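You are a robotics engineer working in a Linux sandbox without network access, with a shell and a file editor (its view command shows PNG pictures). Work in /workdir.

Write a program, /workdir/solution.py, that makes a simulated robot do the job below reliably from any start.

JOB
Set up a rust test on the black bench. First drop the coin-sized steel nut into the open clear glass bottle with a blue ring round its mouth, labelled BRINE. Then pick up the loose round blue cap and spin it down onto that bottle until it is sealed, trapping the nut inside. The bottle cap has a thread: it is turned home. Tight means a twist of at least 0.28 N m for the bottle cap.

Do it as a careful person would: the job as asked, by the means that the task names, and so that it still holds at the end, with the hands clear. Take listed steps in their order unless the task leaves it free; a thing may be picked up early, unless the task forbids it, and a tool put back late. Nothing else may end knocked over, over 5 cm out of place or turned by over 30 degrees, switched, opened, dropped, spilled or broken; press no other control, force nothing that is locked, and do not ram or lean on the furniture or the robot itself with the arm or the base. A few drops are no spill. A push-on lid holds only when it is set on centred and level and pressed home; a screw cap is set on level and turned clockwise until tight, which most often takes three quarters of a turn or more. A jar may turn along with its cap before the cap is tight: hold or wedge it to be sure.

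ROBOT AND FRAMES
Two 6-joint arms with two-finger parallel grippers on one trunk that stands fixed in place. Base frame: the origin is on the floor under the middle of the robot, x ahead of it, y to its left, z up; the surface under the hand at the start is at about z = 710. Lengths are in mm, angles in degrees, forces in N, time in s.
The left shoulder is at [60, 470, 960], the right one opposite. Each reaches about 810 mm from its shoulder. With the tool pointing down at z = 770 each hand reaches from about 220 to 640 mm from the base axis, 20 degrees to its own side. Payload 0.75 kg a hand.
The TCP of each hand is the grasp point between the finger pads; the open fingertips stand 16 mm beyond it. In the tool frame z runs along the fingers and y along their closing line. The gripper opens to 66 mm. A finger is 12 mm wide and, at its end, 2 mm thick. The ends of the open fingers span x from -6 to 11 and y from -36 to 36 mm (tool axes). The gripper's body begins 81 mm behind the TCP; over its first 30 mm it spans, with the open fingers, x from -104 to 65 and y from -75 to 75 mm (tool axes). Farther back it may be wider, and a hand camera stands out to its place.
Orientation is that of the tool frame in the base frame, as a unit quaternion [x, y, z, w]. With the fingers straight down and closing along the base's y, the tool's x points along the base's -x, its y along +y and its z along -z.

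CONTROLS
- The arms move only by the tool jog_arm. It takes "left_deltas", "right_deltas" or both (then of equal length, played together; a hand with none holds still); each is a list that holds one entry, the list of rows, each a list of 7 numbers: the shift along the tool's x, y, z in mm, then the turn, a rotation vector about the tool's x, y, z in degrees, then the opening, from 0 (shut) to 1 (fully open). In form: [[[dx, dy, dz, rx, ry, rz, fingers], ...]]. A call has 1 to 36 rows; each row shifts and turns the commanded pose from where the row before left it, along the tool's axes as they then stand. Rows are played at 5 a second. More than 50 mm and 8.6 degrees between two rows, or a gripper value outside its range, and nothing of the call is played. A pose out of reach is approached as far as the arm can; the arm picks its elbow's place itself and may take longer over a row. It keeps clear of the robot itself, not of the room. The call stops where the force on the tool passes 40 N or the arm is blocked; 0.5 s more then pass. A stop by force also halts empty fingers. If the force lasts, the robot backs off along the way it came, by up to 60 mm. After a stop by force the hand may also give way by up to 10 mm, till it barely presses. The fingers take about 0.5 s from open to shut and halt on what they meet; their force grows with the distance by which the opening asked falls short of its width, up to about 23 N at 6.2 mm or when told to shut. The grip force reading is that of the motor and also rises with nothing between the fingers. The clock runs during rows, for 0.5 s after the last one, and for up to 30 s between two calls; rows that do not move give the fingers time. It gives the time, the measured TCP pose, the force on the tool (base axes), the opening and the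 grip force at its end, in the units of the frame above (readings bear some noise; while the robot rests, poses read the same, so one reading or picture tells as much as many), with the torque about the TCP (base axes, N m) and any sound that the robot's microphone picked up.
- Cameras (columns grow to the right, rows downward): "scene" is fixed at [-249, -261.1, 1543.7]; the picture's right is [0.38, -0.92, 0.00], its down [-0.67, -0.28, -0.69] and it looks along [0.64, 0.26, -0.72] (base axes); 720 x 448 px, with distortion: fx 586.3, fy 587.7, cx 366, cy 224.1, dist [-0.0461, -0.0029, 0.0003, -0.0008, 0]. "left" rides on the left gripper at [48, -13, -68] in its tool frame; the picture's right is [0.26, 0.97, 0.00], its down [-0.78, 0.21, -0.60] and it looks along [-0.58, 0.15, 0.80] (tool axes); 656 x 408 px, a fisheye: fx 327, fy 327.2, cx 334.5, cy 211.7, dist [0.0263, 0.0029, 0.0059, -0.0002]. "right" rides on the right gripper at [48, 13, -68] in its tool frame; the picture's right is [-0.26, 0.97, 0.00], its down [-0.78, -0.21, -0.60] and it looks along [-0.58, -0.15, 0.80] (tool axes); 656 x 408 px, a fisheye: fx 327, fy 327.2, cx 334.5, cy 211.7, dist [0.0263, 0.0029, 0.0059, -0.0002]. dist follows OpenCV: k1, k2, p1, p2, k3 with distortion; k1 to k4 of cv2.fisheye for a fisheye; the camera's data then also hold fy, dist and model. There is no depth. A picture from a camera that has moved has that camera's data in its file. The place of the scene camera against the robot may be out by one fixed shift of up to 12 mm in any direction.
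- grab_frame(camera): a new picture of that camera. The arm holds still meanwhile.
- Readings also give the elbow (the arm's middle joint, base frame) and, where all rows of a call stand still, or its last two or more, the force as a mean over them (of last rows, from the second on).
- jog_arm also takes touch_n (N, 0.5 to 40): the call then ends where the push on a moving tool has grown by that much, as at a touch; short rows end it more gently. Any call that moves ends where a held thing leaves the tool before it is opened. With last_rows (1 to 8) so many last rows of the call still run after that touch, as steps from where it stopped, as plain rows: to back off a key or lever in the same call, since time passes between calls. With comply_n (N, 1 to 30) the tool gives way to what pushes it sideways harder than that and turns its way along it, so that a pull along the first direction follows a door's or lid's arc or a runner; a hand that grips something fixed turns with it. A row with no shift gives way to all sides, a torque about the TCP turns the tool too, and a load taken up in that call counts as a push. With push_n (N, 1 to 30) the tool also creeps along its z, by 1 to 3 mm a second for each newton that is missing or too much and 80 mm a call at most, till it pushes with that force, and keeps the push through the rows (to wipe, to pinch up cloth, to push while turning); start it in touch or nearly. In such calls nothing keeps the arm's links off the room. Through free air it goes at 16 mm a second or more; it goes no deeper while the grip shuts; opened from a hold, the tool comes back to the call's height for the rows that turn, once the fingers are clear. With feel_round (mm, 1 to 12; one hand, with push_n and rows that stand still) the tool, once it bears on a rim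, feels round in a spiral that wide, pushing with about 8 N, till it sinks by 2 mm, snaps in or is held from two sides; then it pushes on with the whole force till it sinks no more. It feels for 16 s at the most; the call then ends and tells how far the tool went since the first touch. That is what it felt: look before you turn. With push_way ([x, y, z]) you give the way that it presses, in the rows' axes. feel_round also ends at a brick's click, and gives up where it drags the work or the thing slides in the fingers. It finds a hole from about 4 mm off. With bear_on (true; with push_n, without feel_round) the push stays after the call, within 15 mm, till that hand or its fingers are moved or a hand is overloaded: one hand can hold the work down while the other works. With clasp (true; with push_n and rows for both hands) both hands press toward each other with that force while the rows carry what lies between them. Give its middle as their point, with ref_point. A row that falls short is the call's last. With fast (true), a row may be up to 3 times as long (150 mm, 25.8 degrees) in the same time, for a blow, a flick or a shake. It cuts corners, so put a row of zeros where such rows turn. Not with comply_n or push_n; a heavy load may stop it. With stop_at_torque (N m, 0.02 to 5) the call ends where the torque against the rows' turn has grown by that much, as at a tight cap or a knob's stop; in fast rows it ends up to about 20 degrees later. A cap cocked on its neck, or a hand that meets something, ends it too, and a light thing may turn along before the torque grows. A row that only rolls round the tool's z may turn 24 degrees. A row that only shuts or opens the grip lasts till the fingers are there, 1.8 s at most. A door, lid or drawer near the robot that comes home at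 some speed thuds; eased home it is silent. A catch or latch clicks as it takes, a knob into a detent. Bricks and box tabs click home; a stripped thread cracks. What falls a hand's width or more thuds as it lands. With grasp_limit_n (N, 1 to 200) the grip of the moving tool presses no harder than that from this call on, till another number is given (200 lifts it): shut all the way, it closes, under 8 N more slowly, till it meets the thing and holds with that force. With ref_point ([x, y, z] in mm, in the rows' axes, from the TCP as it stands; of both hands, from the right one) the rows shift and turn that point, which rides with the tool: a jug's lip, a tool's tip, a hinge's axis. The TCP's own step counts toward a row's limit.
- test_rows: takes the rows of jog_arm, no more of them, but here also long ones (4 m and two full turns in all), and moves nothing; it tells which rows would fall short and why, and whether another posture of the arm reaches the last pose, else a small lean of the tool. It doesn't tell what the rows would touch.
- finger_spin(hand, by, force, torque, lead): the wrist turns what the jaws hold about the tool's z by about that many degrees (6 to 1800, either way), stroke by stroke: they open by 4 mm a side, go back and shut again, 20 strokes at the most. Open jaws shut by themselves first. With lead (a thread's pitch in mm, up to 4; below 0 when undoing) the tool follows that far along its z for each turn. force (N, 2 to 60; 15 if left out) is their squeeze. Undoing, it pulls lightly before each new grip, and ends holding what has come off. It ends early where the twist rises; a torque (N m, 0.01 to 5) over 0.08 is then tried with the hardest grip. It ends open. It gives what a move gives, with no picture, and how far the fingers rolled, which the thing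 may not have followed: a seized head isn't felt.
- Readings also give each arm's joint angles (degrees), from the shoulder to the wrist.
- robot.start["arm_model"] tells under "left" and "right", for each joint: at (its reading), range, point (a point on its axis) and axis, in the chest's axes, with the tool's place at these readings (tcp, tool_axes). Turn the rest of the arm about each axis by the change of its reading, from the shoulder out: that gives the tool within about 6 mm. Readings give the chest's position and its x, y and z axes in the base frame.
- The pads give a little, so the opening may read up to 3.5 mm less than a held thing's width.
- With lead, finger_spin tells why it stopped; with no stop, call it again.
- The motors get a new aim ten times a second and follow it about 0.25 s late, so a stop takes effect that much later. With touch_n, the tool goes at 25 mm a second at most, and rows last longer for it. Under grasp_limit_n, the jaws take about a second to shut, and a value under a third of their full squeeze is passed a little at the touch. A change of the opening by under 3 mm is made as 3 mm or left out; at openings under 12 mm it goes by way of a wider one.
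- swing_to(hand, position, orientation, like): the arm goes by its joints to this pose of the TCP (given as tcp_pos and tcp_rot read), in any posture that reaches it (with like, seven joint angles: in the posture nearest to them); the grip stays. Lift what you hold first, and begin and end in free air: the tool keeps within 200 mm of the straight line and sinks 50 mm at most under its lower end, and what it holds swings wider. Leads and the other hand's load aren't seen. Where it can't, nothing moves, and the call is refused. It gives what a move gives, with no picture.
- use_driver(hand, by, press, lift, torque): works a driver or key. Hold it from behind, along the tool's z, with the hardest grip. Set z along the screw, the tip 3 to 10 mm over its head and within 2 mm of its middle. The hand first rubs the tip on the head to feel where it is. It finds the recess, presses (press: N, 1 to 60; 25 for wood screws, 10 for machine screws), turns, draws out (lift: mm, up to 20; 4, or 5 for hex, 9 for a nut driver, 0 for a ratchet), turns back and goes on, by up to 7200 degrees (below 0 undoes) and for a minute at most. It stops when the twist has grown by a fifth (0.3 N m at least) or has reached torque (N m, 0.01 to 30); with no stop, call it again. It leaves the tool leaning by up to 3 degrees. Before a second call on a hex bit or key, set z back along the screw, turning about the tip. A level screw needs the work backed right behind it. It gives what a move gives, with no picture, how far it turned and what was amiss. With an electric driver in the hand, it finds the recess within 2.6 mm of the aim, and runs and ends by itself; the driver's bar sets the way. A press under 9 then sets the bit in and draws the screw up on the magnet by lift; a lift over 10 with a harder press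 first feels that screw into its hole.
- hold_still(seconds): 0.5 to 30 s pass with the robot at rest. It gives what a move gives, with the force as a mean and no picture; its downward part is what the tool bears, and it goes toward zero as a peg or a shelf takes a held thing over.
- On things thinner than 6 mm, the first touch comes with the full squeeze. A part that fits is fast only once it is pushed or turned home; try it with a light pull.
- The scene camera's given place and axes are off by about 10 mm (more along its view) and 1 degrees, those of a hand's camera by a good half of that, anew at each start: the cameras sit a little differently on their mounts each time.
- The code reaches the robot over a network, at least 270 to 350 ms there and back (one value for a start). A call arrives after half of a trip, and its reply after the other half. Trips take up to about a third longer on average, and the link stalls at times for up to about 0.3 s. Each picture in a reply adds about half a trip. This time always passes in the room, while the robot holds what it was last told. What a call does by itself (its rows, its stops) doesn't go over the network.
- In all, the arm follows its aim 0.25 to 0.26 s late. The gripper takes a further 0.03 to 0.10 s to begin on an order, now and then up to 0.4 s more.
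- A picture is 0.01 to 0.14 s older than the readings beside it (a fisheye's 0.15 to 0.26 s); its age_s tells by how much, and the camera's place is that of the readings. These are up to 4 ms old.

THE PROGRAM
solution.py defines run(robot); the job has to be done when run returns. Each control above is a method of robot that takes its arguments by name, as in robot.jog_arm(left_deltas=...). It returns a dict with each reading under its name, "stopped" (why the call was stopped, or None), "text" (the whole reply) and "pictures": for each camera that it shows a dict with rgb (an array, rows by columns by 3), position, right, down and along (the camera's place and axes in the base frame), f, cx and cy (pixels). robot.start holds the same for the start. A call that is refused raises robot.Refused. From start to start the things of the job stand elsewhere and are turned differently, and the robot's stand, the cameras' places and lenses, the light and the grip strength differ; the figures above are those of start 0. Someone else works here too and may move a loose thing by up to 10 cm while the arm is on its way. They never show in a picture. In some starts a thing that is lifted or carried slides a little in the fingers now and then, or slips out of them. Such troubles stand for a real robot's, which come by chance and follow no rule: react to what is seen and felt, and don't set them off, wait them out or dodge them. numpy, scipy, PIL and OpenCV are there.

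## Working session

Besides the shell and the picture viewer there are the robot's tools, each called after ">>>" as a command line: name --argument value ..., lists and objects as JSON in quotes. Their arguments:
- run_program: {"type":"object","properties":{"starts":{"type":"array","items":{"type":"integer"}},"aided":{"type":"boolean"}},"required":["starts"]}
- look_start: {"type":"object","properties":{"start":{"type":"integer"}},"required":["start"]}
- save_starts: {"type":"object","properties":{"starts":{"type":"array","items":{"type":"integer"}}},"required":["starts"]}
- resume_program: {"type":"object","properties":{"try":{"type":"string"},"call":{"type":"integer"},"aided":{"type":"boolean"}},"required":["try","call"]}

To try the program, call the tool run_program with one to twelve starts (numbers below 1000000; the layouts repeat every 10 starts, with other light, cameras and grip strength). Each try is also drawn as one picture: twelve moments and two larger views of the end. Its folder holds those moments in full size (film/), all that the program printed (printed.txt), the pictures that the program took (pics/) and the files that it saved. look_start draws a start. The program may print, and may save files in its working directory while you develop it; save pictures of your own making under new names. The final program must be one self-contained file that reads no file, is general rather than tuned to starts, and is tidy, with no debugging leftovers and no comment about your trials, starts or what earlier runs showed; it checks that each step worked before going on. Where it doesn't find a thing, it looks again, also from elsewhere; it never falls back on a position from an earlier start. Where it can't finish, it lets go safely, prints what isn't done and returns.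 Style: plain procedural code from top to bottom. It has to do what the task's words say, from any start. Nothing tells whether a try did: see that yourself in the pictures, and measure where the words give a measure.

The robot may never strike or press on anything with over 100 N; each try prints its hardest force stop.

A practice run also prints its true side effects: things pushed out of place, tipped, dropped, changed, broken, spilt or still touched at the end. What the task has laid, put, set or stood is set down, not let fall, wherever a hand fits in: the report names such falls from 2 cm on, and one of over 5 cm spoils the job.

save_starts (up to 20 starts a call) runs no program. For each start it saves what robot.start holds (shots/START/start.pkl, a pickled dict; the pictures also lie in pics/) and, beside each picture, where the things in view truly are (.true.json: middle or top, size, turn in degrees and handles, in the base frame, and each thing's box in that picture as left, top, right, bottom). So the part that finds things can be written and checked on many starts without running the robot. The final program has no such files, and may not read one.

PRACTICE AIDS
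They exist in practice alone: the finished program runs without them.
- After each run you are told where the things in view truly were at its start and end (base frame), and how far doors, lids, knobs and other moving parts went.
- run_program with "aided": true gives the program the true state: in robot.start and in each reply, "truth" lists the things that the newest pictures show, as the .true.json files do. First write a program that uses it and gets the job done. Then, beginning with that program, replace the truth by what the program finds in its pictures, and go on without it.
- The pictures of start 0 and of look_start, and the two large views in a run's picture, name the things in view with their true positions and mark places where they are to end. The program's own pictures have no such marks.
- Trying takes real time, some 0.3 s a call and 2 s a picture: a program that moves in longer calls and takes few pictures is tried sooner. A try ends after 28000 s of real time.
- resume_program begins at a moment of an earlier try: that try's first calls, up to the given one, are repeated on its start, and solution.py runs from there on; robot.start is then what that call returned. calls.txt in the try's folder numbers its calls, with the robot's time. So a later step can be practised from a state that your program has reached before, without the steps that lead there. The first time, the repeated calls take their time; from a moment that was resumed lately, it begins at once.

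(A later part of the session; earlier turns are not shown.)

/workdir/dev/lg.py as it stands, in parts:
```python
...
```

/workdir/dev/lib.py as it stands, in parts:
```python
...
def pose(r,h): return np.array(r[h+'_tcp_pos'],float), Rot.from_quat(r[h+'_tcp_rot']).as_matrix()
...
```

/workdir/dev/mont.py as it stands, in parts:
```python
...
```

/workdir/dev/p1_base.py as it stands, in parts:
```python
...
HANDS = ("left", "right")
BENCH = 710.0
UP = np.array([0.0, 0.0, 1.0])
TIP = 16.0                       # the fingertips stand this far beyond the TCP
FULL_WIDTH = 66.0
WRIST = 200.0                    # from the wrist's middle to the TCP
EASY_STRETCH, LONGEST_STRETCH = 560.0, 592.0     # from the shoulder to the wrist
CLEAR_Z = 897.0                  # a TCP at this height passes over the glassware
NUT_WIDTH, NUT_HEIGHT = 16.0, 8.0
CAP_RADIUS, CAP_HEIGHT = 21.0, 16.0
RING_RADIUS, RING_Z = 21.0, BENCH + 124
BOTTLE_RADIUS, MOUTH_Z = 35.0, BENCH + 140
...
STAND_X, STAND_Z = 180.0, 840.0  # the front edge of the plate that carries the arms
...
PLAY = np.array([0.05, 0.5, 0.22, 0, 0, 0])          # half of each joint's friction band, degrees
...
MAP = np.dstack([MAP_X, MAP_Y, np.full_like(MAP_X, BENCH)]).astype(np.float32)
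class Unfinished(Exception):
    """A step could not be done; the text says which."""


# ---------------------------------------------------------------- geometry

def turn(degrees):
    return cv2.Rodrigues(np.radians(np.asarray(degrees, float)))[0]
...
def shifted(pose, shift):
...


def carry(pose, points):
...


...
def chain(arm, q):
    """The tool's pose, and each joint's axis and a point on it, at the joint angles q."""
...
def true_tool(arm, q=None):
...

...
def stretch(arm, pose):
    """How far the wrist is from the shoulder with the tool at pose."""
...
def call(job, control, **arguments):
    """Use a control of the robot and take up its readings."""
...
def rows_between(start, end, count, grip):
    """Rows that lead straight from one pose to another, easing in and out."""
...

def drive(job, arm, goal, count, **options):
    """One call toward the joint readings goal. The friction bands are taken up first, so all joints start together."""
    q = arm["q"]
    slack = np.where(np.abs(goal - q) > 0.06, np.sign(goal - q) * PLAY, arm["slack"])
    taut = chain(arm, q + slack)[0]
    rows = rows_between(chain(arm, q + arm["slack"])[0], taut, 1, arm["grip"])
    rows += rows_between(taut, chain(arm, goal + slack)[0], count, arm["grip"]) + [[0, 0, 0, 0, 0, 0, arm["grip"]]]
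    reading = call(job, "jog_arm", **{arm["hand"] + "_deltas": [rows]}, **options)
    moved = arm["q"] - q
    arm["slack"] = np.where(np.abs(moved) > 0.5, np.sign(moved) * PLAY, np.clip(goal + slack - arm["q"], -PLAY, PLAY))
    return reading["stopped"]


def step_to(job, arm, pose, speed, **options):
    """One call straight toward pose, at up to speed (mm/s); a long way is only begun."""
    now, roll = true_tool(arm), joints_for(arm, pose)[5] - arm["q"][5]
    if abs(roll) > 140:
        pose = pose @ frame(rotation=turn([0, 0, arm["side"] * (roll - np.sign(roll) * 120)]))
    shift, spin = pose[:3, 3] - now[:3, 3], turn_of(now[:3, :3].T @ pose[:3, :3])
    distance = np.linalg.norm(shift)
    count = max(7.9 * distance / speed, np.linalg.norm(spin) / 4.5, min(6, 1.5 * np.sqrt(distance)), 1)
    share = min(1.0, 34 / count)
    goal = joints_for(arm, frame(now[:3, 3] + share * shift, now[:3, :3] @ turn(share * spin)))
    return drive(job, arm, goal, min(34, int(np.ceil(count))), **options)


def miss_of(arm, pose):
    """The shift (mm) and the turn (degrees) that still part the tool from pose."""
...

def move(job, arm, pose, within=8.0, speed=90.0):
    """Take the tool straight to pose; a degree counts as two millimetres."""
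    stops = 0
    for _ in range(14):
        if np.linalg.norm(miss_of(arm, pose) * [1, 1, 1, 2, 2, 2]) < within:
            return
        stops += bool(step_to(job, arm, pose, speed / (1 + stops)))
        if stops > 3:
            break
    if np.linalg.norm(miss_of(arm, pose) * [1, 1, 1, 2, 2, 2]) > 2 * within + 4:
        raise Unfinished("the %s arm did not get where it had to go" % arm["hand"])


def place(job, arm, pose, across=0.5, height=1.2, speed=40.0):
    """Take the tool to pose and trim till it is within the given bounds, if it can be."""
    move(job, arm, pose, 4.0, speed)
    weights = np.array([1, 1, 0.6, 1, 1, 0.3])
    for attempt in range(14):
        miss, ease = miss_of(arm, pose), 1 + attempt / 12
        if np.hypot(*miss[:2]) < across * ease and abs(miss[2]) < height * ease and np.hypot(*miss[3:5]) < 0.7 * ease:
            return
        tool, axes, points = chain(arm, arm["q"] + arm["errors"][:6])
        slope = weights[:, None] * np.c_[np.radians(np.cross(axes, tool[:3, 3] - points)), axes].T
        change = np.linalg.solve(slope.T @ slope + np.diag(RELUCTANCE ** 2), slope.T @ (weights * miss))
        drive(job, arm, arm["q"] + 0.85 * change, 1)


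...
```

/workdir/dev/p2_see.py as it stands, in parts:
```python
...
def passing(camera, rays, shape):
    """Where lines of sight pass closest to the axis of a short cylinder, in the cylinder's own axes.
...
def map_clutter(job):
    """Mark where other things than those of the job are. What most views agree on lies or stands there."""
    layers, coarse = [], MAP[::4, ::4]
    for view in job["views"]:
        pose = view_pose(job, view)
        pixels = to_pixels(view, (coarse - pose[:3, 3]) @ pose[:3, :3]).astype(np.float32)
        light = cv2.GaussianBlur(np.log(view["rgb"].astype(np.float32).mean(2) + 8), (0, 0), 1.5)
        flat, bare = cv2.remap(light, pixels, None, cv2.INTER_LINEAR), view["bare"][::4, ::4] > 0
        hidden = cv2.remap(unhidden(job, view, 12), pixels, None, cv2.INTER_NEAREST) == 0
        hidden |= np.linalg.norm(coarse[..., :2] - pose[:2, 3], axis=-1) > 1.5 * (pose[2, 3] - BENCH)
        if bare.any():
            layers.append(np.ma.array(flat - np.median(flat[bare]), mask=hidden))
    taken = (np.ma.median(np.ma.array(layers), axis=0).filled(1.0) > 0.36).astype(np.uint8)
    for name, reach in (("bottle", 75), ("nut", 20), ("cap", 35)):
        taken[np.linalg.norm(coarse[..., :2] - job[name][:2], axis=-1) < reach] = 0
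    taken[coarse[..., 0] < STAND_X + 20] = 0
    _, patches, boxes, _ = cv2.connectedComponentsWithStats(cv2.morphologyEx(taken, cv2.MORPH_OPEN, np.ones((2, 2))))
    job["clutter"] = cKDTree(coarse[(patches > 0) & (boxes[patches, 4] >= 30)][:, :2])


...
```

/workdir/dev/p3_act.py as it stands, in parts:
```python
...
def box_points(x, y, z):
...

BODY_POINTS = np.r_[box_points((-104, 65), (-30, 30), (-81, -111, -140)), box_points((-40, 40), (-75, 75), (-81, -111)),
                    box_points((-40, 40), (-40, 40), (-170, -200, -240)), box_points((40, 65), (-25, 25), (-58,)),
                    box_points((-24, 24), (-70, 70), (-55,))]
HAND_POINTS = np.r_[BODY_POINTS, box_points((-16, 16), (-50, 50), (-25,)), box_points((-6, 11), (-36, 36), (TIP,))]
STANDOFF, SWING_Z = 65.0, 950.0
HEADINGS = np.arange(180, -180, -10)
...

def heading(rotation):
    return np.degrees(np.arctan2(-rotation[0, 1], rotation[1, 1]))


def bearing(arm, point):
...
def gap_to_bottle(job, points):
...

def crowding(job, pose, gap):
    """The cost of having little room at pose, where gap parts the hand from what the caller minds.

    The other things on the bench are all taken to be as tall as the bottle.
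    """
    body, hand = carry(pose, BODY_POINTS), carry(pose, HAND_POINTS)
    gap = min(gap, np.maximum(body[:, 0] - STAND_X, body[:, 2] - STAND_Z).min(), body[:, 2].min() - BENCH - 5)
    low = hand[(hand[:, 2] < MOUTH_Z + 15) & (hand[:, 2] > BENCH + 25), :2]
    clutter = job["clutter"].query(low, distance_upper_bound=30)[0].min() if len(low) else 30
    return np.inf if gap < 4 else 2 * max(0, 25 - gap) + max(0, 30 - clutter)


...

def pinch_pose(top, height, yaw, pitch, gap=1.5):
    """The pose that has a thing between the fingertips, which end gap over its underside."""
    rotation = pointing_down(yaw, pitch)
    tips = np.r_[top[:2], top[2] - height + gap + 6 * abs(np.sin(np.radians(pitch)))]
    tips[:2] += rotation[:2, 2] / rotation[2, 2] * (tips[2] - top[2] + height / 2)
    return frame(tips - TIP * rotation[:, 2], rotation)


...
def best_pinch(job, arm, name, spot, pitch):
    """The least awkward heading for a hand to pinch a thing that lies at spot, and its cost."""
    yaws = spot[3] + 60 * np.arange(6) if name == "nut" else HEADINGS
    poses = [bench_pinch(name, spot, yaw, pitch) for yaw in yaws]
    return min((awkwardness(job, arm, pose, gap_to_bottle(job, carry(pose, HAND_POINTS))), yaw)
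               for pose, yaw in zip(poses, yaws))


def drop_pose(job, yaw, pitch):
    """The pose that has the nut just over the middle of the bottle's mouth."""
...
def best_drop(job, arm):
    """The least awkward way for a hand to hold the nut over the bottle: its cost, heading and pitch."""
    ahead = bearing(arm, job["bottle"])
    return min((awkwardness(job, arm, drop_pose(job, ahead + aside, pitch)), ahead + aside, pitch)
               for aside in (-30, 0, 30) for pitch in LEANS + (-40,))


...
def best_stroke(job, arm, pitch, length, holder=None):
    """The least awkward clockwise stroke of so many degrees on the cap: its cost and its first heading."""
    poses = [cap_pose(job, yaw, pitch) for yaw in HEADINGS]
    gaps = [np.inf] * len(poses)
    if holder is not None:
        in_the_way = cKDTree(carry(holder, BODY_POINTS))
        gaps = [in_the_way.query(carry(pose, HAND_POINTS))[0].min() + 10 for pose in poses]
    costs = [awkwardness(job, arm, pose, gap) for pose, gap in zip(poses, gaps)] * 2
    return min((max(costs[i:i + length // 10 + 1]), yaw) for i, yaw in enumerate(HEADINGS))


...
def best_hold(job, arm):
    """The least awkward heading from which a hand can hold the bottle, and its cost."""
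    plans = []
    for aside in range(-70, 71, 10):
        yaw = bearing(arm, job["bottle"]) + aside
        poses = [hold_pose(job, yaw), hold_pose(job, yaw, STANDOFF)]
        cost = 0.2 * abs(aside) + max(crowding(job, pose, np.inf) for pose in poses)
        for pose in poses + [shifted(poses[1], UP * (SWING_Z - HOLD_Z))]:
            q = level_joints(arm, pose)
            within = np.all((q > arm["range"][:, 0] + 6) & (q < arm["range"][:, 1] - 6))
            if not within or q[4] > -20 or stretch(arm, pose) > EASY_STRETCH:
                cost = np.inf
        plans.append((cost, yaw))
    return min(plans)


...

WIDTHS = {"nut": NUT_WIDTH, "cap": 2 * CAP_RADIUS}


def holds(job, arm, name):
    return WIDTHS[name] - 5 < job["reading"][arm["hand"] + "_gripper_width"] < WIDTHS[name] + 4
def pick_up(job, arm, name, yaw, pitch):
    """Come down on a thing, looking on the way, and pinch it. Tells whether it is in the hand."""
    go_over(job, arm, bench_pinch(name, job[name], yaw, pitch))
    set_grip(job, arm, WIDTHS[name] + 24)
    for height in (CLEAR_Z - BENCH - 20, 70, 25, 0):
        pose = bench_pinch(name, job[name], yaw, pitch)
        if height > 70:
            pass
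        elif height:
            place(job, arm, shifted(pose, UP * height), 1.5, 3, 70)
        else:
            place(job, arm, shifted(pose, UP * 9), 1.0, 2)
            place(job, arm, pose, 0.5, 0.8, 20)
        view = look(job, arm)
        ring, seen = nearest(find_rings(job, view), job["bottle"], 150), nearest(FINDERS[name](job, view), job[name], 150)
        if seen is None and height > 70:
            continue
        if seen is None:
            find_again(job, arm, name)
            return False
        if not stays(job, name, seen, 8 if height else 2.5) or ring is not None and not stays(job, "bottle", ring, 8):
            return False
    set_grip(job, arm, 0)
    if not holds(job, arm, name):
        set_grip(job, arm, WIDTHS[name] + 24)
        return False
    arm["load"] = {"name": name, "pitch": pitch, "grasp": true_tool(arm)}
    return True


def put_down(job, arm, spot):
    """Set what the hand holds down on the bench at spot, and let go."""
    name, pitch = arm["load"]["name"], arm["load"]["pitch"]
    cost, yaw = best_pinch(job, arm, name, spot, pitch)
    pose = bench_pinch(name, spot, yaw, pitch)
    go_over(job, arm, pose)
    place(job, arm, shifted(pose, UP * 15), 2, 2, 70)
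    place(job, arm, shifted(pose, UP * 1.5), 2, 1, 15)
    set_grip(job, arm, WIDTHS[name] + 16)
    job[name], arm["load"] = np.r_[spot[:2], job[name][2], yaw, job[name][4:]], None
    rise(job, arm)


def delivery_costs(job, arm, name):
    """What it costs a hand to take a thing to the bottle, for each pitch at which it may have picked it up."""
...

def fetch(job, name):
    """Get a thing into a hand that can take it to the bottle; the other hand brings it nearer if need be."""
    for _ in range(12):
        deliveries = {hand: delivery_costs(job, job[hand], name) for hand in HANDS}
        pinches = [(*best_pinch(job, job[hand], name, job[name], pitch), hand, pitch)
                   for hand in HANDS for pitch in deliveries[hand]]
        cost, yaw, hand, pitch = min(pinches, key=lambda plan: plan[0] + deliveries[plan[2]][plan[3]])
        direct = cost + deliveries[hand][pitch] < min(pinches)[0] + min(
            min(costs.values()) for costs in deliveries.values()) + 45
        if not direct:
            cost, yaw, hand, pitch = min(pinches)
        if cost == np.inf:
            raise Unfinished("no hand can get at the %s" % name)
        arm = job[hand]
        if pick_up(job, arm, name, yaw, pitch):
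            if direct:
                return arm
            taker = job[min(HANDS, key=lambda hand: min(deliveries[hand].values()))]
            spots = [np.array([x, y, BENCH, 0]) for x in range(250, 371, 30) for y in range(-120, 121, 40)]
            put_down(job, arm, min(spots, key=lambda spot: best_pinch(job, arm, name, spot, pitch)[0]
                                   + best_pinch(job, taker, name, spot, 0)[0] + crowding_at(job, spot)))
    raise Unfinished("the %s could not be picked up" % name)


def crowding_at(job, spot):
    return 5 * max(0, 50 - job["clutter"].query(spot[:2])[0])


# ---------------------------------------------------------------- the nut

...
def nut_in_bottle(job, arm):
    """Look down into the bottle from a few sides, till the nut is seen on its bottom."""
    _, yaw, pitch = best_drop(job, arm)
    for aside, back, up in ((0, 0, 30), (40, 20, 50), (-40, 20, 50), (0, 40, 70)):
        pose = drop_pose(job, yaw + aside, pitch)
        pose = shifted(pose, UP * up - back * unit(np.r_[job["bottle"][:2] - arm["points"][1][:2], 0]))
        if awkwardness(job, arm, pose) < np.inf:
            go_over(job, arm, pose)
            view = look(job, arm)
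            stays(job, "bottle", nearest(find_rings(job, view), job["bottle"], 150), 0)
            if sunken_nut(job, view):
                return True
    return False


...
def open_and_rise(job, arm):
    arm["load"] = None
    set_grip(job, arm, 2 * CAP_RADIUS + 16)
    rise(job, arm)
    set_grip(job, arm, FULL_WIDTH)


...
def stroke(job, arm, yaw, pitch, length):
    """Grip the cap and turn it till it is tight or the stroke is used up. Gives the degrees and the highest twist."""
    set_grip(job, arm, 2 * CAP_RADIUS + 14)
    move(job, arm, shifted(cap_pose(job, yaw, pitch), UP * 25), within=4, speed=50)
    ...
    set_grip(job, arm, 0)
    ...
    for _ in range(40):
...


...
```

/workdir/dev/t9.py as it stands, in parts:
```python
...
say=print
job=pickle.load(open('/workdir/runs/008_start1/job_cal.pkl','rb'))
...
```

View /workdir/pics/m0.png

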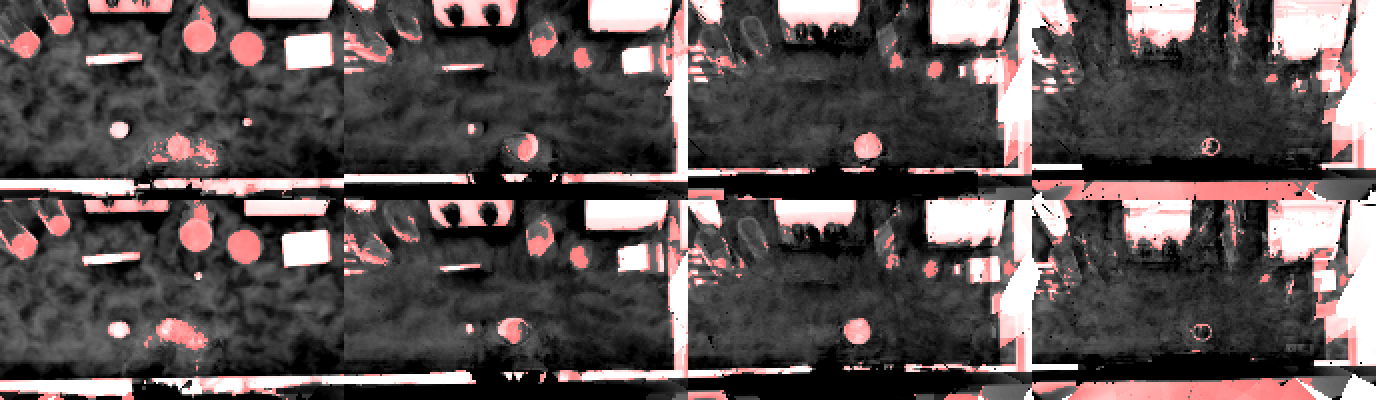

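```bash
cd /workdir; python3 - <<'EOF'
s=open('/workdir/dev/p1_base.py').read()
s=s.replace('''    """A step could not be done; the text says which."""
''','''    """A step could not be done; the text says which."""


class Blocked(Unfinished):
    """An arm met something on its way and has backed off."""
''')
a=s.index('def drive('); b=s.index('def step_to')
s=s[:a]+'''def drive(job, arm, goal, count, **options):
    """One call toward the joint readings goal. The friction bands are taken up first, so all joints start together."""
    q = arm["q"]
    slack = np.where(np.abs(goal - q) > 0.06, np.sign(goal - q) * PLAY, arm["slack"])
    aim, taut = chain(arm, q + arm["slack"])[0], chain(arm, q + slack)[0]
    rows = rows_between(aim, taut, 1 + int(np.abs(slack - arm["slack"]).max() / 1.5), arm["grip"])
    rows += rows_between(taut, chain(arm, goal + slack)[0], count, arm["grip"]) + [[0, 0, 0, 0, 0, 0, arm["grip"]]]
    stopped = call(job, "jog_arm", **{arm["hand"] + "_deltas": [rows]}, **options)["stopped"]
    moved, lag = arm["q"] - q, np.zeros(6) if stopped else goal + slack - arm["q"]
    arm["slack"] = np.where((np.abs(moved) > 0.5) & (not stopped), np.sign(moved) * PLAY, np.clip(lag, -PLAY, PLAY))
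    arm["strain"] = lag - arm["slack"]
    return stopped


'''+s[b:]
a=s.index('def move('); b=s.index('def place(')
s=s[:a]+'''def move(job, arm, pose, within=8.0, speed=90.0):
    """Take the tool straight to pose; a degree counts as two millimetres. An arm that is held up backs off."""
    weights, hitches, strain, free = np.array([1, 1, 1, 2, 2, 2]), 0, np.zeros(6), arm["q"]
    for _ in range(14):
        miss = np.linalg.norm(miss_of(arm, pose) * weights)
        if miss < within:
            return
        before = arm["q"]
        stopped = step_to(job, arm, pose, speed / (1 + hitches))
        short = np.linalg.norm(true_tool(arm, arm["q"] + arm["strain"])[:3, 3] - true_tool(arm)[:3, 3])
        strain = np.zeros(6) if stopped else strain + arm["strain"]
        if stopped or short > max(6.0, 0.7 * miss) or short > 20:
            hitches += 2 if short > 20 else 1
        else:
            hitches, strain, free = 0, np.zeros(6), before
        if hitches >= 3 - (short > 20):
            arm["slack"] = arm["slack"] + strain
            way = free - arm["q"]
            drive(job, arm, arm["q"] + way * min(1.0, 4 / (np.abs(way).max() + 1e-6)), 10)
            raise Blocked("the %s arm was held up on its way" % arm["hand"])
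    if np.linalg.norm(miss_of(arm, pose) * weights) > 2 * within + 4:
        raise Blocked("the %s arm did not get where it had to go" % arm["hand"])


'''+s[b:]
open('/workdir/dev/p1_base.py','w').write(s)

s=open('/workdir/dev/p2_see.py').read()
s=s.replace('''        if bare.any():
            layers''','''        rays = ((coarse - pose[:3, 3]) @ pose[:3, :3]).reshape(-1, 3)
        behind = np.linalg.norm(passing(pose, rays, bottle), axis=1) < BOTTLE_RADIUS + 3
        hidden |= behind.reshape(hidden.shape)
        if bare.any():
            layers''')
s=s.replace('''    layers, coarse = [], MAP[::4, ::4]
''','''    layers, coarse = [], MAP[::4, ::4]
    bottle = np.array([*job["bottle"][:2], RING_Z, 0, 0, BOTTLE_RADIUS, RING_Z - BENCH])
''')
s=s.replace('''("bottle", 75)''','''("bottle", 60)''')
open('/workdir/dev/p2_see.py','w').write(s)

s=open('/workdir/dev/p3_act.py').read()
a=s.index('BODY_POINTS ='); b=s.index('STANDOFF, SWING_Z')
s=s[:a]+'''BODY_POINTS = np.r_[box_points((-104, 65), (-30, 30), (-81, -111, -140)), box_points((-40, 40), (-75, 75), (-81, -111)),
                    box_points((-40, 40), (-40, 40), (-170, -200, -240)), box_points((40, 65), (-25, 25), (-58,))]
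'''+s[b:]
s=s.replace('''def heading(rotation):''','''def hand_points(pose, opening):
    """Points that fill the hand at pose, its fingers open by so much."""
    fingers = [box_points((-wide, wide), (-opening / 2 - thick, opening / 2 + thick), (z,))
               for z, wide, thick in ((TIP, 6, 3), (-25, 16, 17), (-55, 22, 36))]
    return carry(pose, np.concatenate([BODY_POINTS, *fingers]))


def heading(rotation):''')
a=s.index('def crowding(job'); b=s.index('def pinch_pose')
s=s[:a]+'''def crowding(job, pose, opening, gap=np.inf):
    """The cost of having little room at pose, where gap parts the hand from what the caller minds.

    Clear glass hides its height, so the other things on the bench are all taken to be as tall as the bottle.
    """
    body, hand = carry(pose, BODY_POINTS), hand_points(pose, opening)
    gap = min(gap, np.maximum(body[:, 0] - STAND_X, body[:, 2] - STAND_Z).min(), body[:, 2].min() - BENCH - 5)
    if gap < 4:
        return np.inf
    clutter = np.r_[25, job["clutter"].query(hand[hand[:, 2] < MOUTH_Z + 15, :2], distance_upper_bound=25)[0]]
    touching = np.count_nonzero(clutter < 7)
    return 2 * max(0, 25 - gap) + 1.5 * (25 - clutter.min()) + 150 * (touching > 0) + touching


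def awkwardness(job, arm, pose, opening, gap=np.inf):
    """The cost of working at pose and coming down to it from above; infinite where that can't be done."""
    reach = max(stretch(arm, pose), stretch(arm, shifted(pose, UP * max(10.0, CLEAR_Z - pose[2, 3]))))
    roll = (heading(pose[:3, :3]) - bearing(arm, carry(pose, [0, 0, -WRIST])) + 180) % 360 - 180
    if reach > LONGEST_STRETCH or abs(roll) > 155:
        return np.inf
    lean = np.degrees(np.arccos(np.clip(-pose[2, 2], -1, 1)))
    return 0.6 * lean + 0.03 * abs(roll) + max(0, reach - EASY_STRETCH) + crowding(job, pose, opening, gap)


'''+s[b:]
s=s.replace('''    return min((awkwardness(job, arm, pose, gap_to_bottle(job, carry(pose, HAND_POINTS))), yaw)
''','''    return min((awkwardness(job, arm, pose, OPENINGS[name], gap_to_bottle(job, hand_points(pose, OPENINGS[name]))), yaw)
''')
s=s.replace('awkwardness(job, arm, drop_pose(job, ahead + aside, pitch))','awkwardness(job, arm, drop_pose(job, ahead + aside, pitch), NUT_WIDTH)')
s=s.replace('in_the_way.query(carry(pose, HAND_POINTS))','in_the_way.query(hand_points(pose, OPENINGS["cap"]))')
s=s.replace('awkwardness(job, arm, pose, gap) for pose, gap','awkwardness(job, arm, pose, OPENINGS["cap"], gap) for pose, gap')
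s=s.replace('crowding(job, pose, np.inf)','crowding(job, pose, FULL_WIDTH)')
s=s.replace('awkwardness(job, arm, pose) < np.inf','awkwardness(job, arm, pose, FULL_WIDTH) < np.inf')
s=s.replace('''WIDTHS = {"nut": NUT_WIDTH, "cap": 2 * CAP_RADIUS}


''','')
s=s.replace('''STANDOFF, SWING_Z''','''WIDTHS = {"nut": NUT_WIDTH, "cap": 2 * CAP_RADIUS}
OPENINGS = {"nut": 34.0, "cap": 58.0}
STANDOFF, SWING_Z''',1)
s=s.replace('WIDTHS[name] + 24','OPENINGS[name]').replace('WIDTHS[name] + 16','OPENINGS[name]').replace('2 * CAP_RADIUS + 16','OPENINGS["cap"]').replace('2 * CAP_RADIUS + 14','OPENINGS["cap"]')
s=s.replace('if seen is None and height > 70:','if seen is None and height >= 70:')
a=s.index('def fetch('); b=s.index('def crowding_at')
s=s[:a]+'''def hand_over(job, arm, taker):
    """Set what the hand holds down where the other hand can pick it up."""
    name, pitch = arm["load"]["name"], arm["load"]["pitch"]
    spots = [np.array([x, y, BENCH, 0]) for x in range(250, 371, 30) for y in range(-120, 121, 40)]
    put_down(job, arm, min(spots, key=lambda spot: best_pinch(job, arm, name, spot, pitch)[0]
                           + best_pinch(job, taker, name, spot, 0)[0]))


def fetch(job, name):
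    """Get a thing into a hand that can take it to the bottle; the other hand brings it nearer if need be."""
    blocked = []
    for _ in range(12):
        deliveries = {hand: delivery_costs(job, job[hand], name) for hand in HANDS}
        taker = min(HANDS, key=lambda hand: min(deliveries[hand].values()))
        relay = min(deliveries[taker].values()) + 45
        plans = []
        for hand in HANDS:
            for pitch, delivery in deliveries[hand].items():
                cost, yaw = best_pinch(job, job[hand], name, job[name], pitch)
                cost += min(delivery, relay) + 300 * blocked.count((hand, pitch))
                plans.append((cost, hand, yaw, pitch, delivery <= relay))
        cost, hand, yaw, pitch, direct = min(plans)
        say('plan',name,min(plans))
        if cost == np.inf:
            raise Unfinished("no hand can get at the %s and take it to the bottle" % name)
        try:
            held = pick_up(job, job[hand], name, yaw, pitch)
        except Blocked:
            say('BLOCKED')
            blocked.append((hand, pitch))
            continue
        if held and direct:
            return job[hand]
        if held:
            hand_over(job, job[hand], job[taker])
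    raise Unfinished("the %s could not be picked up" % name)


'''+s[s.index('# ---------------------------------------------------------------- the nut'):]
open('/workdir/dev/p3_act.py','w').write(s)
EOF
python3 dev/t9.py | grep -v '  t '
```

```text
0 nut 0+0 49 right 0 relay 0 [ 0.   60.48  0.  ]
0 cap 9+9 70 right -14 relay 1 
turn plan (np.float64(5.614509074863982), 'right', np.int64(180), 0, 240, np.float64(-98.38640380352396))
1 nut 0+0 49 right 0 relay 0 [ 0.   66.44  0.  ]
1 cap 0+1 -60 left 0 relay 1 
turn plan (np.float64(6.326470448683856), 'left', np.int64(50), 0, 240, np.float64(106.43981601938707))
2 nut 329+0 -10 right -24 relay 329 [ 0.  53.3  0. ]
2 cap 12+13 60 right -20 relay 1 
turn plan (np.float64(4.365723296710901), 'right', np.int64(170), 0, 240, np.float64(-75.85754097420258))
3 nut 9+16 -10 right 12 relay 9 [ 15.6   56.35 -26.  ]
3 cap 1+1 -80 left 0 relay 2 
turn plan (np.float64(3.628633696323634), 'left', np.int64(70), 0, 240, np.float64(56.35220432867664))
4 nut 23+0 49 right -12 relay 23 [ 0.   63.72  0.  ]
4 cap 9+1 50 left 0 relay 6 
turn plan (np.float64(5.71159047785307), 'right', np.int64(180), 0, 240, np.float64(-93.91276826143832))
5 nut 33+8 49 right -24 relay 41 [  8.4   51.18 -14.  ]
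5 cap 13+13 -80 left -20 relay 13 
turn plan (np.float64(37.29881262982887), 'right', np.int64(110), -26, 80, np.float64(-52.36627951028887))
6 nut 52+12 169 right 36 relay 61 [ 12.    52.56 -20.  ]
6 cap 8+9 -50 left -14 relay 12 
turn plan (np.float64(34.25155283142821), 'left', np.int64(-20), -14, 80, np.float64(52.56096390087657))
7 nut 18+0 289 right 24 relay 18 [ 0.   52.67  0.  ]
7 cap 16+17 80 right -26 relay 1 
turn plan (np.float64(4.346723695510791), 'right', np.int64(170), 0, 240, np.float64(-72.32674111678158))
8 nut 4+5 169 right 0 relay 4 [ 4.8  59.53 -8.  ]
8 cap 0+1 -50 left 0 relay 1 
turn plan (np.float64(4.966869131072322), 'left', np.int64(60), 0, 240, np.float64(79.52551329917765))
9 nut 9+0 -10 right 12 relay 9 [ 0.   49.44  0.  ]
9 cap 20+20 -80 left -32 relay 1 
turn plan (np.float64(4.283522203013686), 'right', np.int64(170), 0, 240, np.float64(-68.18590188342108))
```

>>> run_program --starts '[4]' --aided true

```text
start 4: the program ran to its end; ended at 726 s after 306 calls; force stops 0; side effects: stud nut on the floor; picture: runs/016_start4/film.png
truly, at the start (base frame, mm): nut middle [427.0, -74.0, 714.0], turned -165.0 degrees; lab bottle middle [291.0, -2.0, 780.0], turned 120.0 degrees; bottle cap middle [300.0, 120.0, 718.0], turned -90.0 degrees; marker pen middle [471.0, 147.0, 719.0], turned -176.0 degrees; marker cap middle [476.0, 96.0, 718.0], turned -176.0 degrees; stirrer plate heat dial middle [573.0, 145.0, 760.0], turned to 270.0 degrees (shut 270.0, open 0.0); stirrer plate stir dial middle [573.0, 55.0, 760.0], turned to 0.0 degrees (shut 0.0, open 180.0); conical flask middle [530.0, -70.0, 782.0], turned -90.0 degrees; small lab beaker middle [561.0, 271.0, 748.0], turned -120.0 degrees;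 medium lab beaker middle [510.0, 360.0, 757.0], turned -80.0 degrees
truly, at the end (base frame, mm): lab bottle middle [291.0, -2.0, 780.0], turned 120.0 degrees; bottle cap middle [300.0, 120.0, 718.0], turned -90.0 degrees; medium lab beaker middle [510.0, 360.0, 757.0], turned -80.0 degrees; pad of report forms middle [490.0, -340.0, 714.0], turned -85.0 degrees; marker pen middle [471.0, 147.0, 719.0], turned -176.0 degrees; small lab beaker middle [561.0, 271.0, 748.0], turned -120.0 degrees; first strip end middle [470.0, 454.0, 711.0], turned to 0.0 degrees (shut 0.0, open 90.0); petri dish middle [500.0, -190.0, 717.0], turned -90.0 degrees; blue bottle cap middle [660.0, 400.0, 878.0], turned -90.0 degrees; marker cap middle [476.0, 96.0, 718.0], turned -176.0 degrees; second strip end middle [501.0, 469.0, 711.0], turned to 0.0 degrees (shut 0.0, open 90.0); stirrer plate heat dial middle [573.0, 145.0, 760.0], turned to 270.0 degrees (shut 270.0, open 0.0); aluminium strip middle [470.0, 504.0, 711.0], turned -90.0 degrees; third strip end middle [538.0, 457.0, 711.0], turned to 0.0 degrees (shut 0.0, open 90.0); conical flask middle [530.0, -70.0, 782.0], turned -90.0 degrees; aluminium strip middle [501.0, 519.0, 711.0], turned -90.0 degrees
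truly, parts that move: stirrer plate heat dial turns from 270 (shut) to 0 (open) degrees: 270 at the start, 270 to 270 on the way, 270 at the end; stirrer plate stir dial turns from 0 (shut) to 180 (open) degrees: 0 at the start, 0 to 0 on the way, 0 at the end; first strip end turns from 0 (shut) to 90 (open) degrees: 0 at the start, 0 to 0 on the way, 0 at the end; second strip end turns from 0 (shut) to 90 (open) degrees: 0 at the start, 0 to 0 on the way, 0 at the end; third strip end turns from 0 (shut) to 90 (open) degrees: 0 at the start, 0 to 0 on the way, 0 at the end; lab balance tare button slides from 0 (shut) to 2 (open) mm: -0 at the start, -0 to -0 on the way, -0 at the end; lab balance side door slides from 0 (shut) to 108 (open) mm: 0 at the start, 0 to 0 on the way, 0 at the end
FAIL Unfinished('the nut slipped from the fingers and is nowhere to be seen')
```

```bash
cd /workdir; cat runs/016_start4/notes.txt
```

```text
left [ 0.34  0.12  0.32 -3.96  0.81  0.71  2.48 -3.14  0.66  0.17 -0.19 -3.66  3.81 12.34 -0.1  -0.09 -0.05]
right [ 1.77  0.36  0.06 -2.79 -4.91  1.92 -2.48  3.14 -2.39 -0.34 -0.53 -2.53  0.24  7.83  0.06 -0.84  0.05]
nut [433.95 -67.56 718.    15.17]
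cap [304.16 123.96 726.    -0.    -0.    20.8   12.58]
bottle [297.32   2.08 834.75   0.    -0.    20.72   1.5 ]
MARK cal call 84
plan nut (np.float64(15.879141298446008), 'right', np.float64(195.1699233119161), 12, np.True_)
  sunken 0.3957753
  sunken 0.45304146
  sunken 0.36152273
  sunken 0.4428692
FAIL Unfinished('the nut slipped from the fingers and is nowhere to be seen') Traceback (most recent call last):
  File "<string>", line 23, in rest
  File "p3_act", line 364, in drop_nut
<run_path>.Unfinished: the nut slipped from the fingers and is nowhere to be seen

TRUTH end t=725 ('nut', ([193.0, -299.0, 32.0], -118.0, 154, [24.0, 40.0])) ('bottle cap', ([300.0, 120.0, 718.0], -90.0, 0, [710.0, 726.0])) ('lab bottle', ([291.0, -2.0, 780.0], 120.0, 0, [710.0, 850.0]))
```

```bash
cd /workdir; python3 dev/lg.py runs/016_start4 84 135; ls runs/016_start4/pics/*right.png | sed -n '14,24p'; python3 dev/mont.py 3 0.66 $(ls runs/016_start4/pics/*right.png | sed -n '14,22p')
```

```text
84 jog_ r 25  170.6 [300.1, -301.0, 1014.1] F [13.0, 9.9, 3.9] w 65.9 q [34, -12, 112, 1, 79, 34] 
85 jog_ r 32  194.5 [427.7, -91.6, 899.9] F [-14.6, -17.4, -1.5] w 65.9 q [47, 35, 70, -4, 71, -85] 
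86 jog_ r 16  198.6 [428.9, -88.0, 899.8] F [-11.1, -10.9, -0.9] w 65.9 q [47, 35, 69, -4, 70, -146] 
87 jog_ r 4  200.5 [429.1, -87.9, 899.7] F [-7.6, -5.9, 0.8] w 34.0 q [47, 35, 69, -4, 70, -146] 
88 hold r 0  202.0 [429.2, -87.9, 899.7] F [-6.3, -5.5, 0.0] w 34.0 q [47, 35, 69, -4, 70, -146] 
89 pic right [('nut', [427.0, -74.0, 714.0], 0), ('lab bottle', [291.0, -2.0, 780.0], 0), ('bottle cap', [300.0, 120.0, 718.0], 0)]
90 jog_ r 14  206.6 [428.4, -90.3, 801.0] F [2.6, 3.1, 5.8] w 34.0 q [47, 43, 76, -5, 57, -144] 
91 hold r 0  208.0 [428.1, -90.8, 800.1] F [1.5, 1.2, 5.8] w 34.0 q [47, 43, 76, -5, 57, -144] 
92 hold r 0  209.5 [427.9, -91.0, 799.6] F [0.9, 0.5, 5.7] w 34.0 q [47, 43, 76, -5, 57, -144] 
93 hold r 0  210.9 [427.8, -91.2, 799.5] F [-0.7, -0.9, 4.6] w 34.0 q [47, 43, 76, -5, 57, -144] 
94 pic right [('nut', [427.0, -74.0, 714.0], 0), ('lab bottle', [291.0, -2.0, 780.0], 0), ('bottle cap', [300.0, 120.0, 718.0], 0)]
95 jog_ r 8  214.3 [429.1, -90.4, 754.1] F [-5.1, -5.9, 5.5] w 34.0 q [48, 48, 76, -6, 51, -142] 
96 hold r 0  215.8 [429.2, -90.4, 753.9] F [-5.4, -4.3, 5.4] w 34.0 q [48, 48, 76, -6, 51, -142] 
97 pic right [('nut', [427.0, -74.0, 714.0], 0), ('lab bottle', [291.0, -2.0, 780.0], 0), ('bottle cap', [300.0, 120.0, 718.0], 0)]
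98 jog_ r 8  219.1 [428.9, -90.4, 741.2] F [-10.3, -11.2, 6.5] w 34.0 q [48, 49, 76, -6, 50, -142] 
99 jog_ r 3  220.6 [430.8, -89.6, 740.4] F [-4.7, -6.0, 5.0] w 34.0 q [48, 49, 76, -6, 50, -142] 
100 jog_ r 7  222.8 [430.8, -88.7, 730.7] F [-5.1, -5.7, 5.4] w 34.0 q [48, 50, 76, -6, 49, -141] 
101 jog_ r 3  224.2 [430.5, -88.6, 730.4] F [-3.8, -3.6, 3.6] w 34.0 q [48, 50, 76, -6, 49, -142] 
102 jog_ r 3  225.7 [430.3, -89.3, 730.3] F [2.8, 2.9, 1.3] w 34.0 q [48, 50, 76, -6, 49, -142] 
103 hold r 0  227.2 [430.1, -89.6, 729.9] F [-0.4, -0.6, 2.0] w 34.0 q [48, 50, 76, -6, 49, -142] 
104 hold r 0  228.7 [429.7, -89.5, 729.4] F [-0.9, -0.5, 2.2] w 34.0 q [48, 50, 76, -6, 49, -142] 
105 hold r 0  230.1 [429.3, -90.0, 729.2] F [-3.8, -5.6, 3.0] w 34.0 q [48, 51, 76, -6, 49, -142] 
106 hold r 0  231.5 [429.2, -90.5, 729.1] F [-5.9, -6.0, 3.3] w 34.0 q [48, 51, 76, -6, 49, -142] 
107 pic right [('nut', [427.0, -74.0, 714.0], 0), ('lab bottle', [291.0, -2.0, 780.0], 0), ('bottle cap', [300.0, 120.0, 718.0], 0)]
108 jog_ r 4  234.6 [428.4, -91.2, 728.7] F [-2.9, -3.7, 3.9] w 15.3 q [48, 51, 76, -6, 49, -142] 
109 jog_ r 8  237.1 [425.8, -93.8, 745.5] F [13.5, 13.3, -9.9] w 15.3 q [48, 49, 76, -6, 52, -142] 
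110 jog_ r 8  239.5 [427.5, -91.6, 758.4] F [12.8, 12.4, -7.5] w 15.3 q [48, 47, 76, -6, 52, -142] 
111 jog_ r 15  243.4 [425.6, -91.7, 898.7] F [-0.6, 0.0, -9.6] w 15.3 q [47, 35, 70, -4, 71, -146] 
112 jog_ r 27  249.7 [300.3, -18.0, 917.2] F [-1.2, -3.0, 2.2] w 15.3 q [61, 37, 63, 2, 84, -26] 
113 jog_ r 8  252.2 [296.7, -17.4, 906.7] F [0.5, -0.9, 4.1] w 15.3 q [61, 38, 63, 3, 84, -2] 
114 hold r 0  253.6 [296.6, -17.6, 906.2] F [-0.9, -1.0, 2.9] w 15.3 q [61, 38, 63, 3, 84, -2] 
115 hold r 0  255.1 [296.3, -17.8, 905.7] F [-0.9, -2.0, 4.2] w 15.3 q [61, 38, 63, 3, 84, -2] 
116 hold r 0  256.6 [296.2, -17.9, 905.3] F [-1.6, -2.3, 3.0] w 15.3 q [61, 38, 63, 3, 84, -2] 
117 hold r 0  258.0 [296.0, -18.1, 904.8] F [-3.0, -4.0, 3.1] w 15.3 q [61, 38, 63, 3, 84, -2] 
118 hold r 0  259.5 [295.9, -18.2, 904.4] F [-1.2, -3.5, 2.6] w 15.3 q [61, 38, 63, 3, 84, -2] 
119 hold r 0  261.0 [296.0, -18.4, 904.4] F [-2.0, -3.3, 2.2] w 15.3 q [61, 38, 63, 3, 84, -2] 
120 pic right [('nut', [289.0, -4.0, 883.0], 11), ('lab bottle', [291.0, -2.0, 780.0], 0), ('bottle cap', [300.0, 120.0, 718.0], 0)]
121 jog_ r 10  265.0 [306.3, -78.6, 942.8] F [11.9, 19.1, -0.6] w 15.3 q [56, 26, 75, 3, 83, -34] 
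122 jog_ r 7  267.3 [307.0, -81.0, 950.5] F [3.4, 5.4, -7.5] w 15.3 q [56, 25, 75, 4, 84, -34] 
123 hold r 0  268.7 [307.1, -81.0, 950.9] F [2.4, 6.3, -6.1] w 15.3 q [56, 25, 75, 4, 84, -34] 
124 hold r 0  270.3 [307.3, -80.9, 951.6] F [3.5, 6.1, -6.3] w 15.3 q [56, 25, 75, 4, 84, -34] 
125 hold r 0  271.8 [307.4, -80.9, 952.1] F [3.5, 6.0, -5.0] w 15.3 q [56, 25, 75, 4, 84, -34] 
126 hold r 0  273.2 [307.4, -80.9, 952.6] F [5.3, 6.7, -4.6] w 15.3 q [56, 25, 75, 4, 84, -34] 
127 hold r 0  274.6 [307.5, -80.9, 953.1] F [4.6, 7.3, -4.8] w 15.3 q [56, 25, 75, 4, 84, -34] 
128 hold r 0  276.1 [307.4, -80.8, 953.5] F [6.0, 8.6, -4.1] w 15.3 q [56, 25, 75, 4, 84, -34] 
129 hold r 0  277.6 [307.4, -80.8, 953.9] F [5.3, 8.0, -3.8] w 15.3 q [56, 25, 75, 4, 84, -34] 
130 hold r 0  279.0 [307.5, -80.9, 954.1] F [5.6, 7.3, -4.0] w 15.3 q [56, 25, 75, 4, 84, -34] 
131 pic right [('nut', [303.0, -67.0, 932.0], 11), ('lab bottle', [291.0, -2.0, 780.0], 0), ('bottle cap', [300.0, 120.0, 718.0], 0)]
132 jog_ r 22  285.4 [288.5, -69.7, 961.6] F [-2.1, -3.9, 1.5] w 15.3 q [57, 26, 73, 8, 88, 56] 
133 jog_ r 7  287.7 [287.4, -69.9, 954.9] F [0.8, -2.7, 3.8] w 15.3 q [57, 27, 73, 8, 87, 56] 
134 hold r 0  289.2 [287.3, -69.9, 954.5] F [-0.3, -2.1, 3.9] w 15.3 q [57, 27, 73, 8, 87, 56] 
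runs/016_start4/pics/114_right.png
runs/016_start4/pics/120_right.png
runs/016_start4/pics/123_right.png
runs/016_start4/pics/135_right.png
runs/016_start4/pics/149_right.png
runs/016_start4/pics/162_right.png
runs/016_start4/pics/168_right.png
runs/016_start4/pics/172_right.png
runs/016_start4/pics/176_right.png
runs/016_start4/pics/181_right.png
runs/016_start4/pics/184_right.png
```

View /workdir/pics/m0.png

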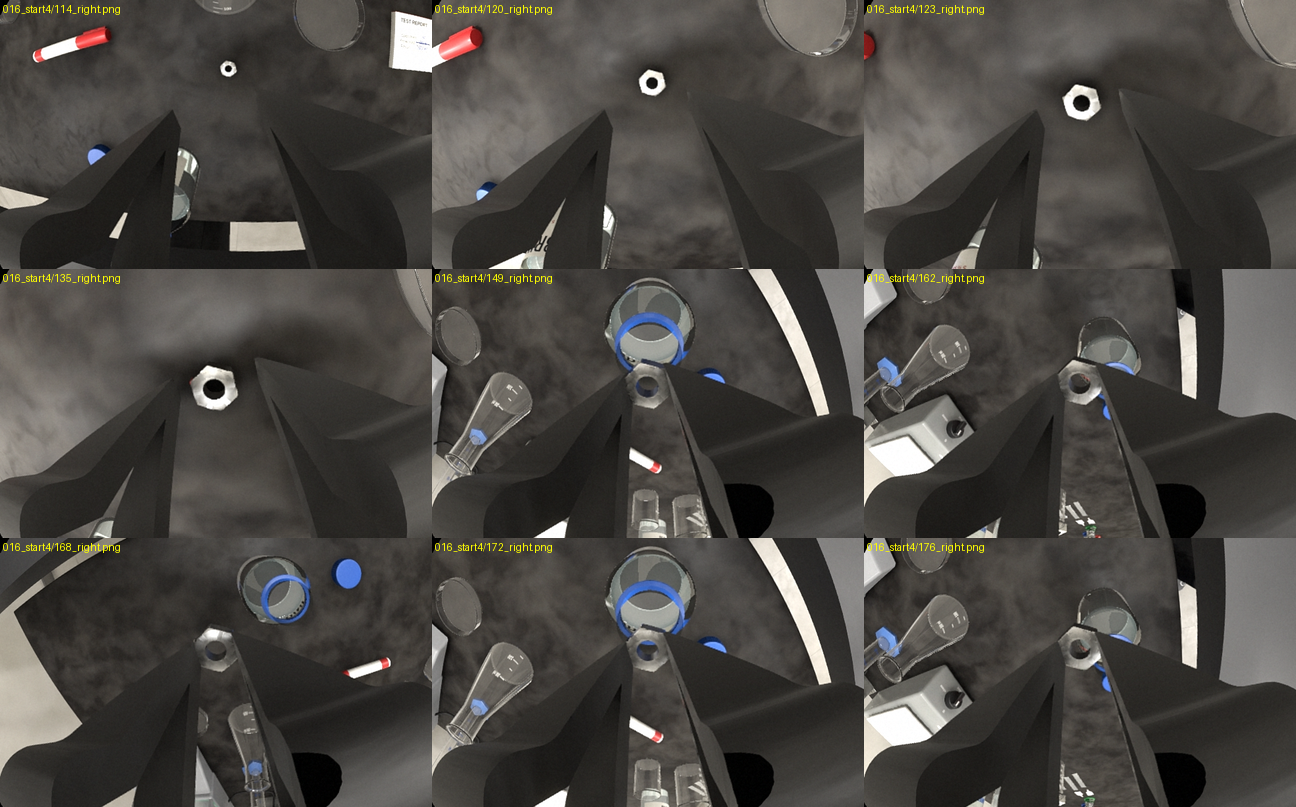

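```bash
cd /workdir; python3 dev/lg.py runs/016_start4 135 200 | grep -v hold | cut -c1-170
```

```text
137 pic right [('nut', [279.0, -54.0, 928.0], 6), ('lab bottle', [291.0, -2.0, 780.0], 0), ('bottle cap', [300.0, 120.0, 718.0], 0)]
138 jog_ r 17  297.7 [296.8, -18.5, 904.0] F [-11.4, -21.7, -1.4] w 15.3 q [61, 38, 63, 4, 84, -2] 
140 pic right [('nut', [290.0, -4.0, 879.0], 11), ('lab bottle', [291.0, -2.0, 780.0], 0), ('bottle cap', [300.0, 120.0, 718.0], 0)]
141 jog_ r 10  303.9 [306.5, -78.5, 943.0] F [12.5, 19.5, -0.5] w 15.1 q [56, 26, 75, 3, 84, -34] 
142 jog_ r 7  306.1 [307.2, -80.2, 950.3] F [7.1, 13.3, -2.7] w 15.1 q [56, 26, 75, 3, 84, -34] 
144 pic right [('nut', [303.0, -67.0, 926.0], 11), ('lab bottle', [291.0, -2.0, 780.0], 0), ('bottle cap', [300.0, 120.0, 718.0], 0)]
145 jog_ r 23  314.1 [288.6, -70.0, 962.8] F [1.0, -0.7, 3.1] w 15.1 q [57, 26, 73, 8, 87, 56] 
146 jog_ r 7  316.4 [286.7, -69.3, 957.0] F [-4.9, -9.7, -0.1] w 15.1 q [57, 26, 73, 8, 87, 56] 
148 pic right [('nut', [278.0, -53.0, 930.0], 6), ('lab bottle', [291.0, -2.0, 780.0], 0), ('bottle cap', [300.0, 120.0, 718.0], 0)]
149 jog_ r 17  323.8 [297.0, -19.4, 902.2] F [-11.7, -21.6, -3.2] w 15.1 q [61, 38, 63, 3, 84, -2] 
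151 pic right [('nut', [290.0, -5.0, 876.0], 10), ('lab bottle', [291.0, -2.0, 780.0], 0), ('bottle cap', [300.0, 120.0, 718.0], 0)]
152 jog_ r 10  329.7 [306.3, -78.4, 942.6] F [8.6, 13.8, -2.3] w 15.1 q [56, 27, 75, 4, 84, -34] 
153 jog_ r 7  332.0 [307.4, -80.2, 950.7] F [8.2, 14.2, -2.0] w 15.1 q [56, 25, 75, 3, 84, -34] 
155 pic right [('nut', [303.0, -67.0, 926.0], 11), ('lab bottle', [291.0, -2.0, 780.0], 0), ('bottle cap', [300.0, 120.0, 718.0], 0)]
156 jog_ r 23  340.1 [287.4, -69.7, 964.4] F [-6.8, -9.5, -1.0] w 15.1 q [57, 26, 73, 8, 88, 56] 
157 jog_ r 7  342.5 [288.5, -68.0, 957.9] F [-0.6, -0.1, 5.4] w 15.1 q [57, 26, 73, 8, 87, 56] 
161 pic right [('nut', [280.0, -52.0, 930.0], 6), ('lab bottle', [291.0, -2.0, 780.0], 0), ('bottle cap', [300.0, 120.0, 718.0], 0)]
162 jog_ r 17  353.3 [296.6, -20.8, 901.9] F [-9.9, -18.8, -0.6] w 15.1 q [61, 38, 63, 3, 84, -2] 
164 pic right [('nut', [290.0, -7.0, 876.0], 10), ('lab bottle', [291.0, -2.0, 780.0], 0), ('bottle cap', [300.0, 120.0, 718.0], 0)]
165 jog_ r 9  358.6 [308.1, -78.8, 941.9] F [11.1, 16.0, -1.7] w 15.1 q [56, 27, 75, 3, 84, -35] 
166 jog_ r 7  360.9 [307.4, -79.9, 952.0] F [13.9, 19.7, 1.2] w 15.1 q [56, 25, 75, 4, 84, -34] 
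169 pic right [('nut', [303.0, -67.0, 927.0], 11), ('lab bottle', [291.0, -2.0, 780.0], 0), ('bottle cap', [300.0, 120.0, 718.0], 0)]
170 jog_ r 23  370.8 [289.1, -68.8, 962.5] F [1.7, 2.3, 3.7] w 15.1 q [57, 26, 73, 8, 87, 56] 
171 jog_ r 7  373.1 [286.8, -70.2, 955.9] F [-1.2, -4.1, 1.7] w 15.1 q [57, 26, 73, 8, 87, 56] 
173 pic right [('nut', [278.0, -55.0, 929.0], 6), ('lab bottle', [291.0, -2.0, 780.0], 0), ('bottle cap', [300.0, 120.0, 718.0], 0)]
174 jog_ r 17  380.5 [295.9, -19.1, 903.4] F [-8.9, -17.4, -0.5] w 15.1 q [61, 38, 63, 4, 84, -2] 
176 pic right [('nut', [289.0, -5.0, 877.0], 10), ('lab bottle', [291.0, -2.0, 780.0], 0), ('bottle cap', [300.0, 120.0, 718.0], 0)]
177 jog_ r 10  386.4 [307.6, -77.4, 943.1] F [11.7, 17.9, -1.1] w 15.1 q [56, 27, 75, 4, 84, -34] 
178 jog_ r 7  388.7 [307.3, -79.9, 951.4] F [11.5, 17.1, -0.9] w 15.1 q [56, 26, 75, 3, 84, -34] 
180 pic right [('nut', [303.0, -67.0, 926.0], 11), ('lab bottle', [291.0, -2.0, 780.0], 0), ('bottle cap', [300.0, 120.0, 718.0], 0)]
181 jog_ r 23  394.8 [301.2, -78.4, 958.0] F [0.1, 0.6, 0.8] w 0.0 q [56, 25, 74, 4, 86, -6] stopped in row 10 (right hand): the held thing left the tool; the commanded p
182 jog_ r 16  398.8 [288.4, -69.8, 955.4] F [-9.0, -14.6, -3.4] w 0.0 q [57, 27, 73, 8, 88, 56] 
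184 pic right []
185 jog_ r 16  406.0 [297.5, -18.2, 903.8] F [-12.0, -22.7, -3.8] w 0.0 q [61, 38, 63, 3, 84, -2] 
187 pic right []
188 jog_ r 4  411.1 [297.6, -17.4, 904.2] F [-5.3, -10.1, 1.2] w 65.9 q [61, 38, 63, 3, 84, -2] 
189 jog_ r 16  415.2 [324.5, -152.3, 951.6] F [8.6, 17.2, 0.9] w 65.9 q [58, 14, 94, -17, 75, -5] 
190 jog_ r 6  417.2 [327.3, -154.4, 955.3] F [0.5, 2.9, -8.1] w 65.9 q [58, 14, 94, -18, 75, -6] 
195 pic right []
196 jog_ r 21  429.7 [394.5, -119.1, 958.4] F [-16.5, -15.2, -5.1] w 65.9 q [45, 30, 67, 3, 87, -105] 
197 jog_ r 7  432.0 [394.7, -119.9, 952.1] F [-16.9, -15.5, -5.0] w 65.9 q [45, 30, 67, 3, 88, -106] 
199 pic right []
```

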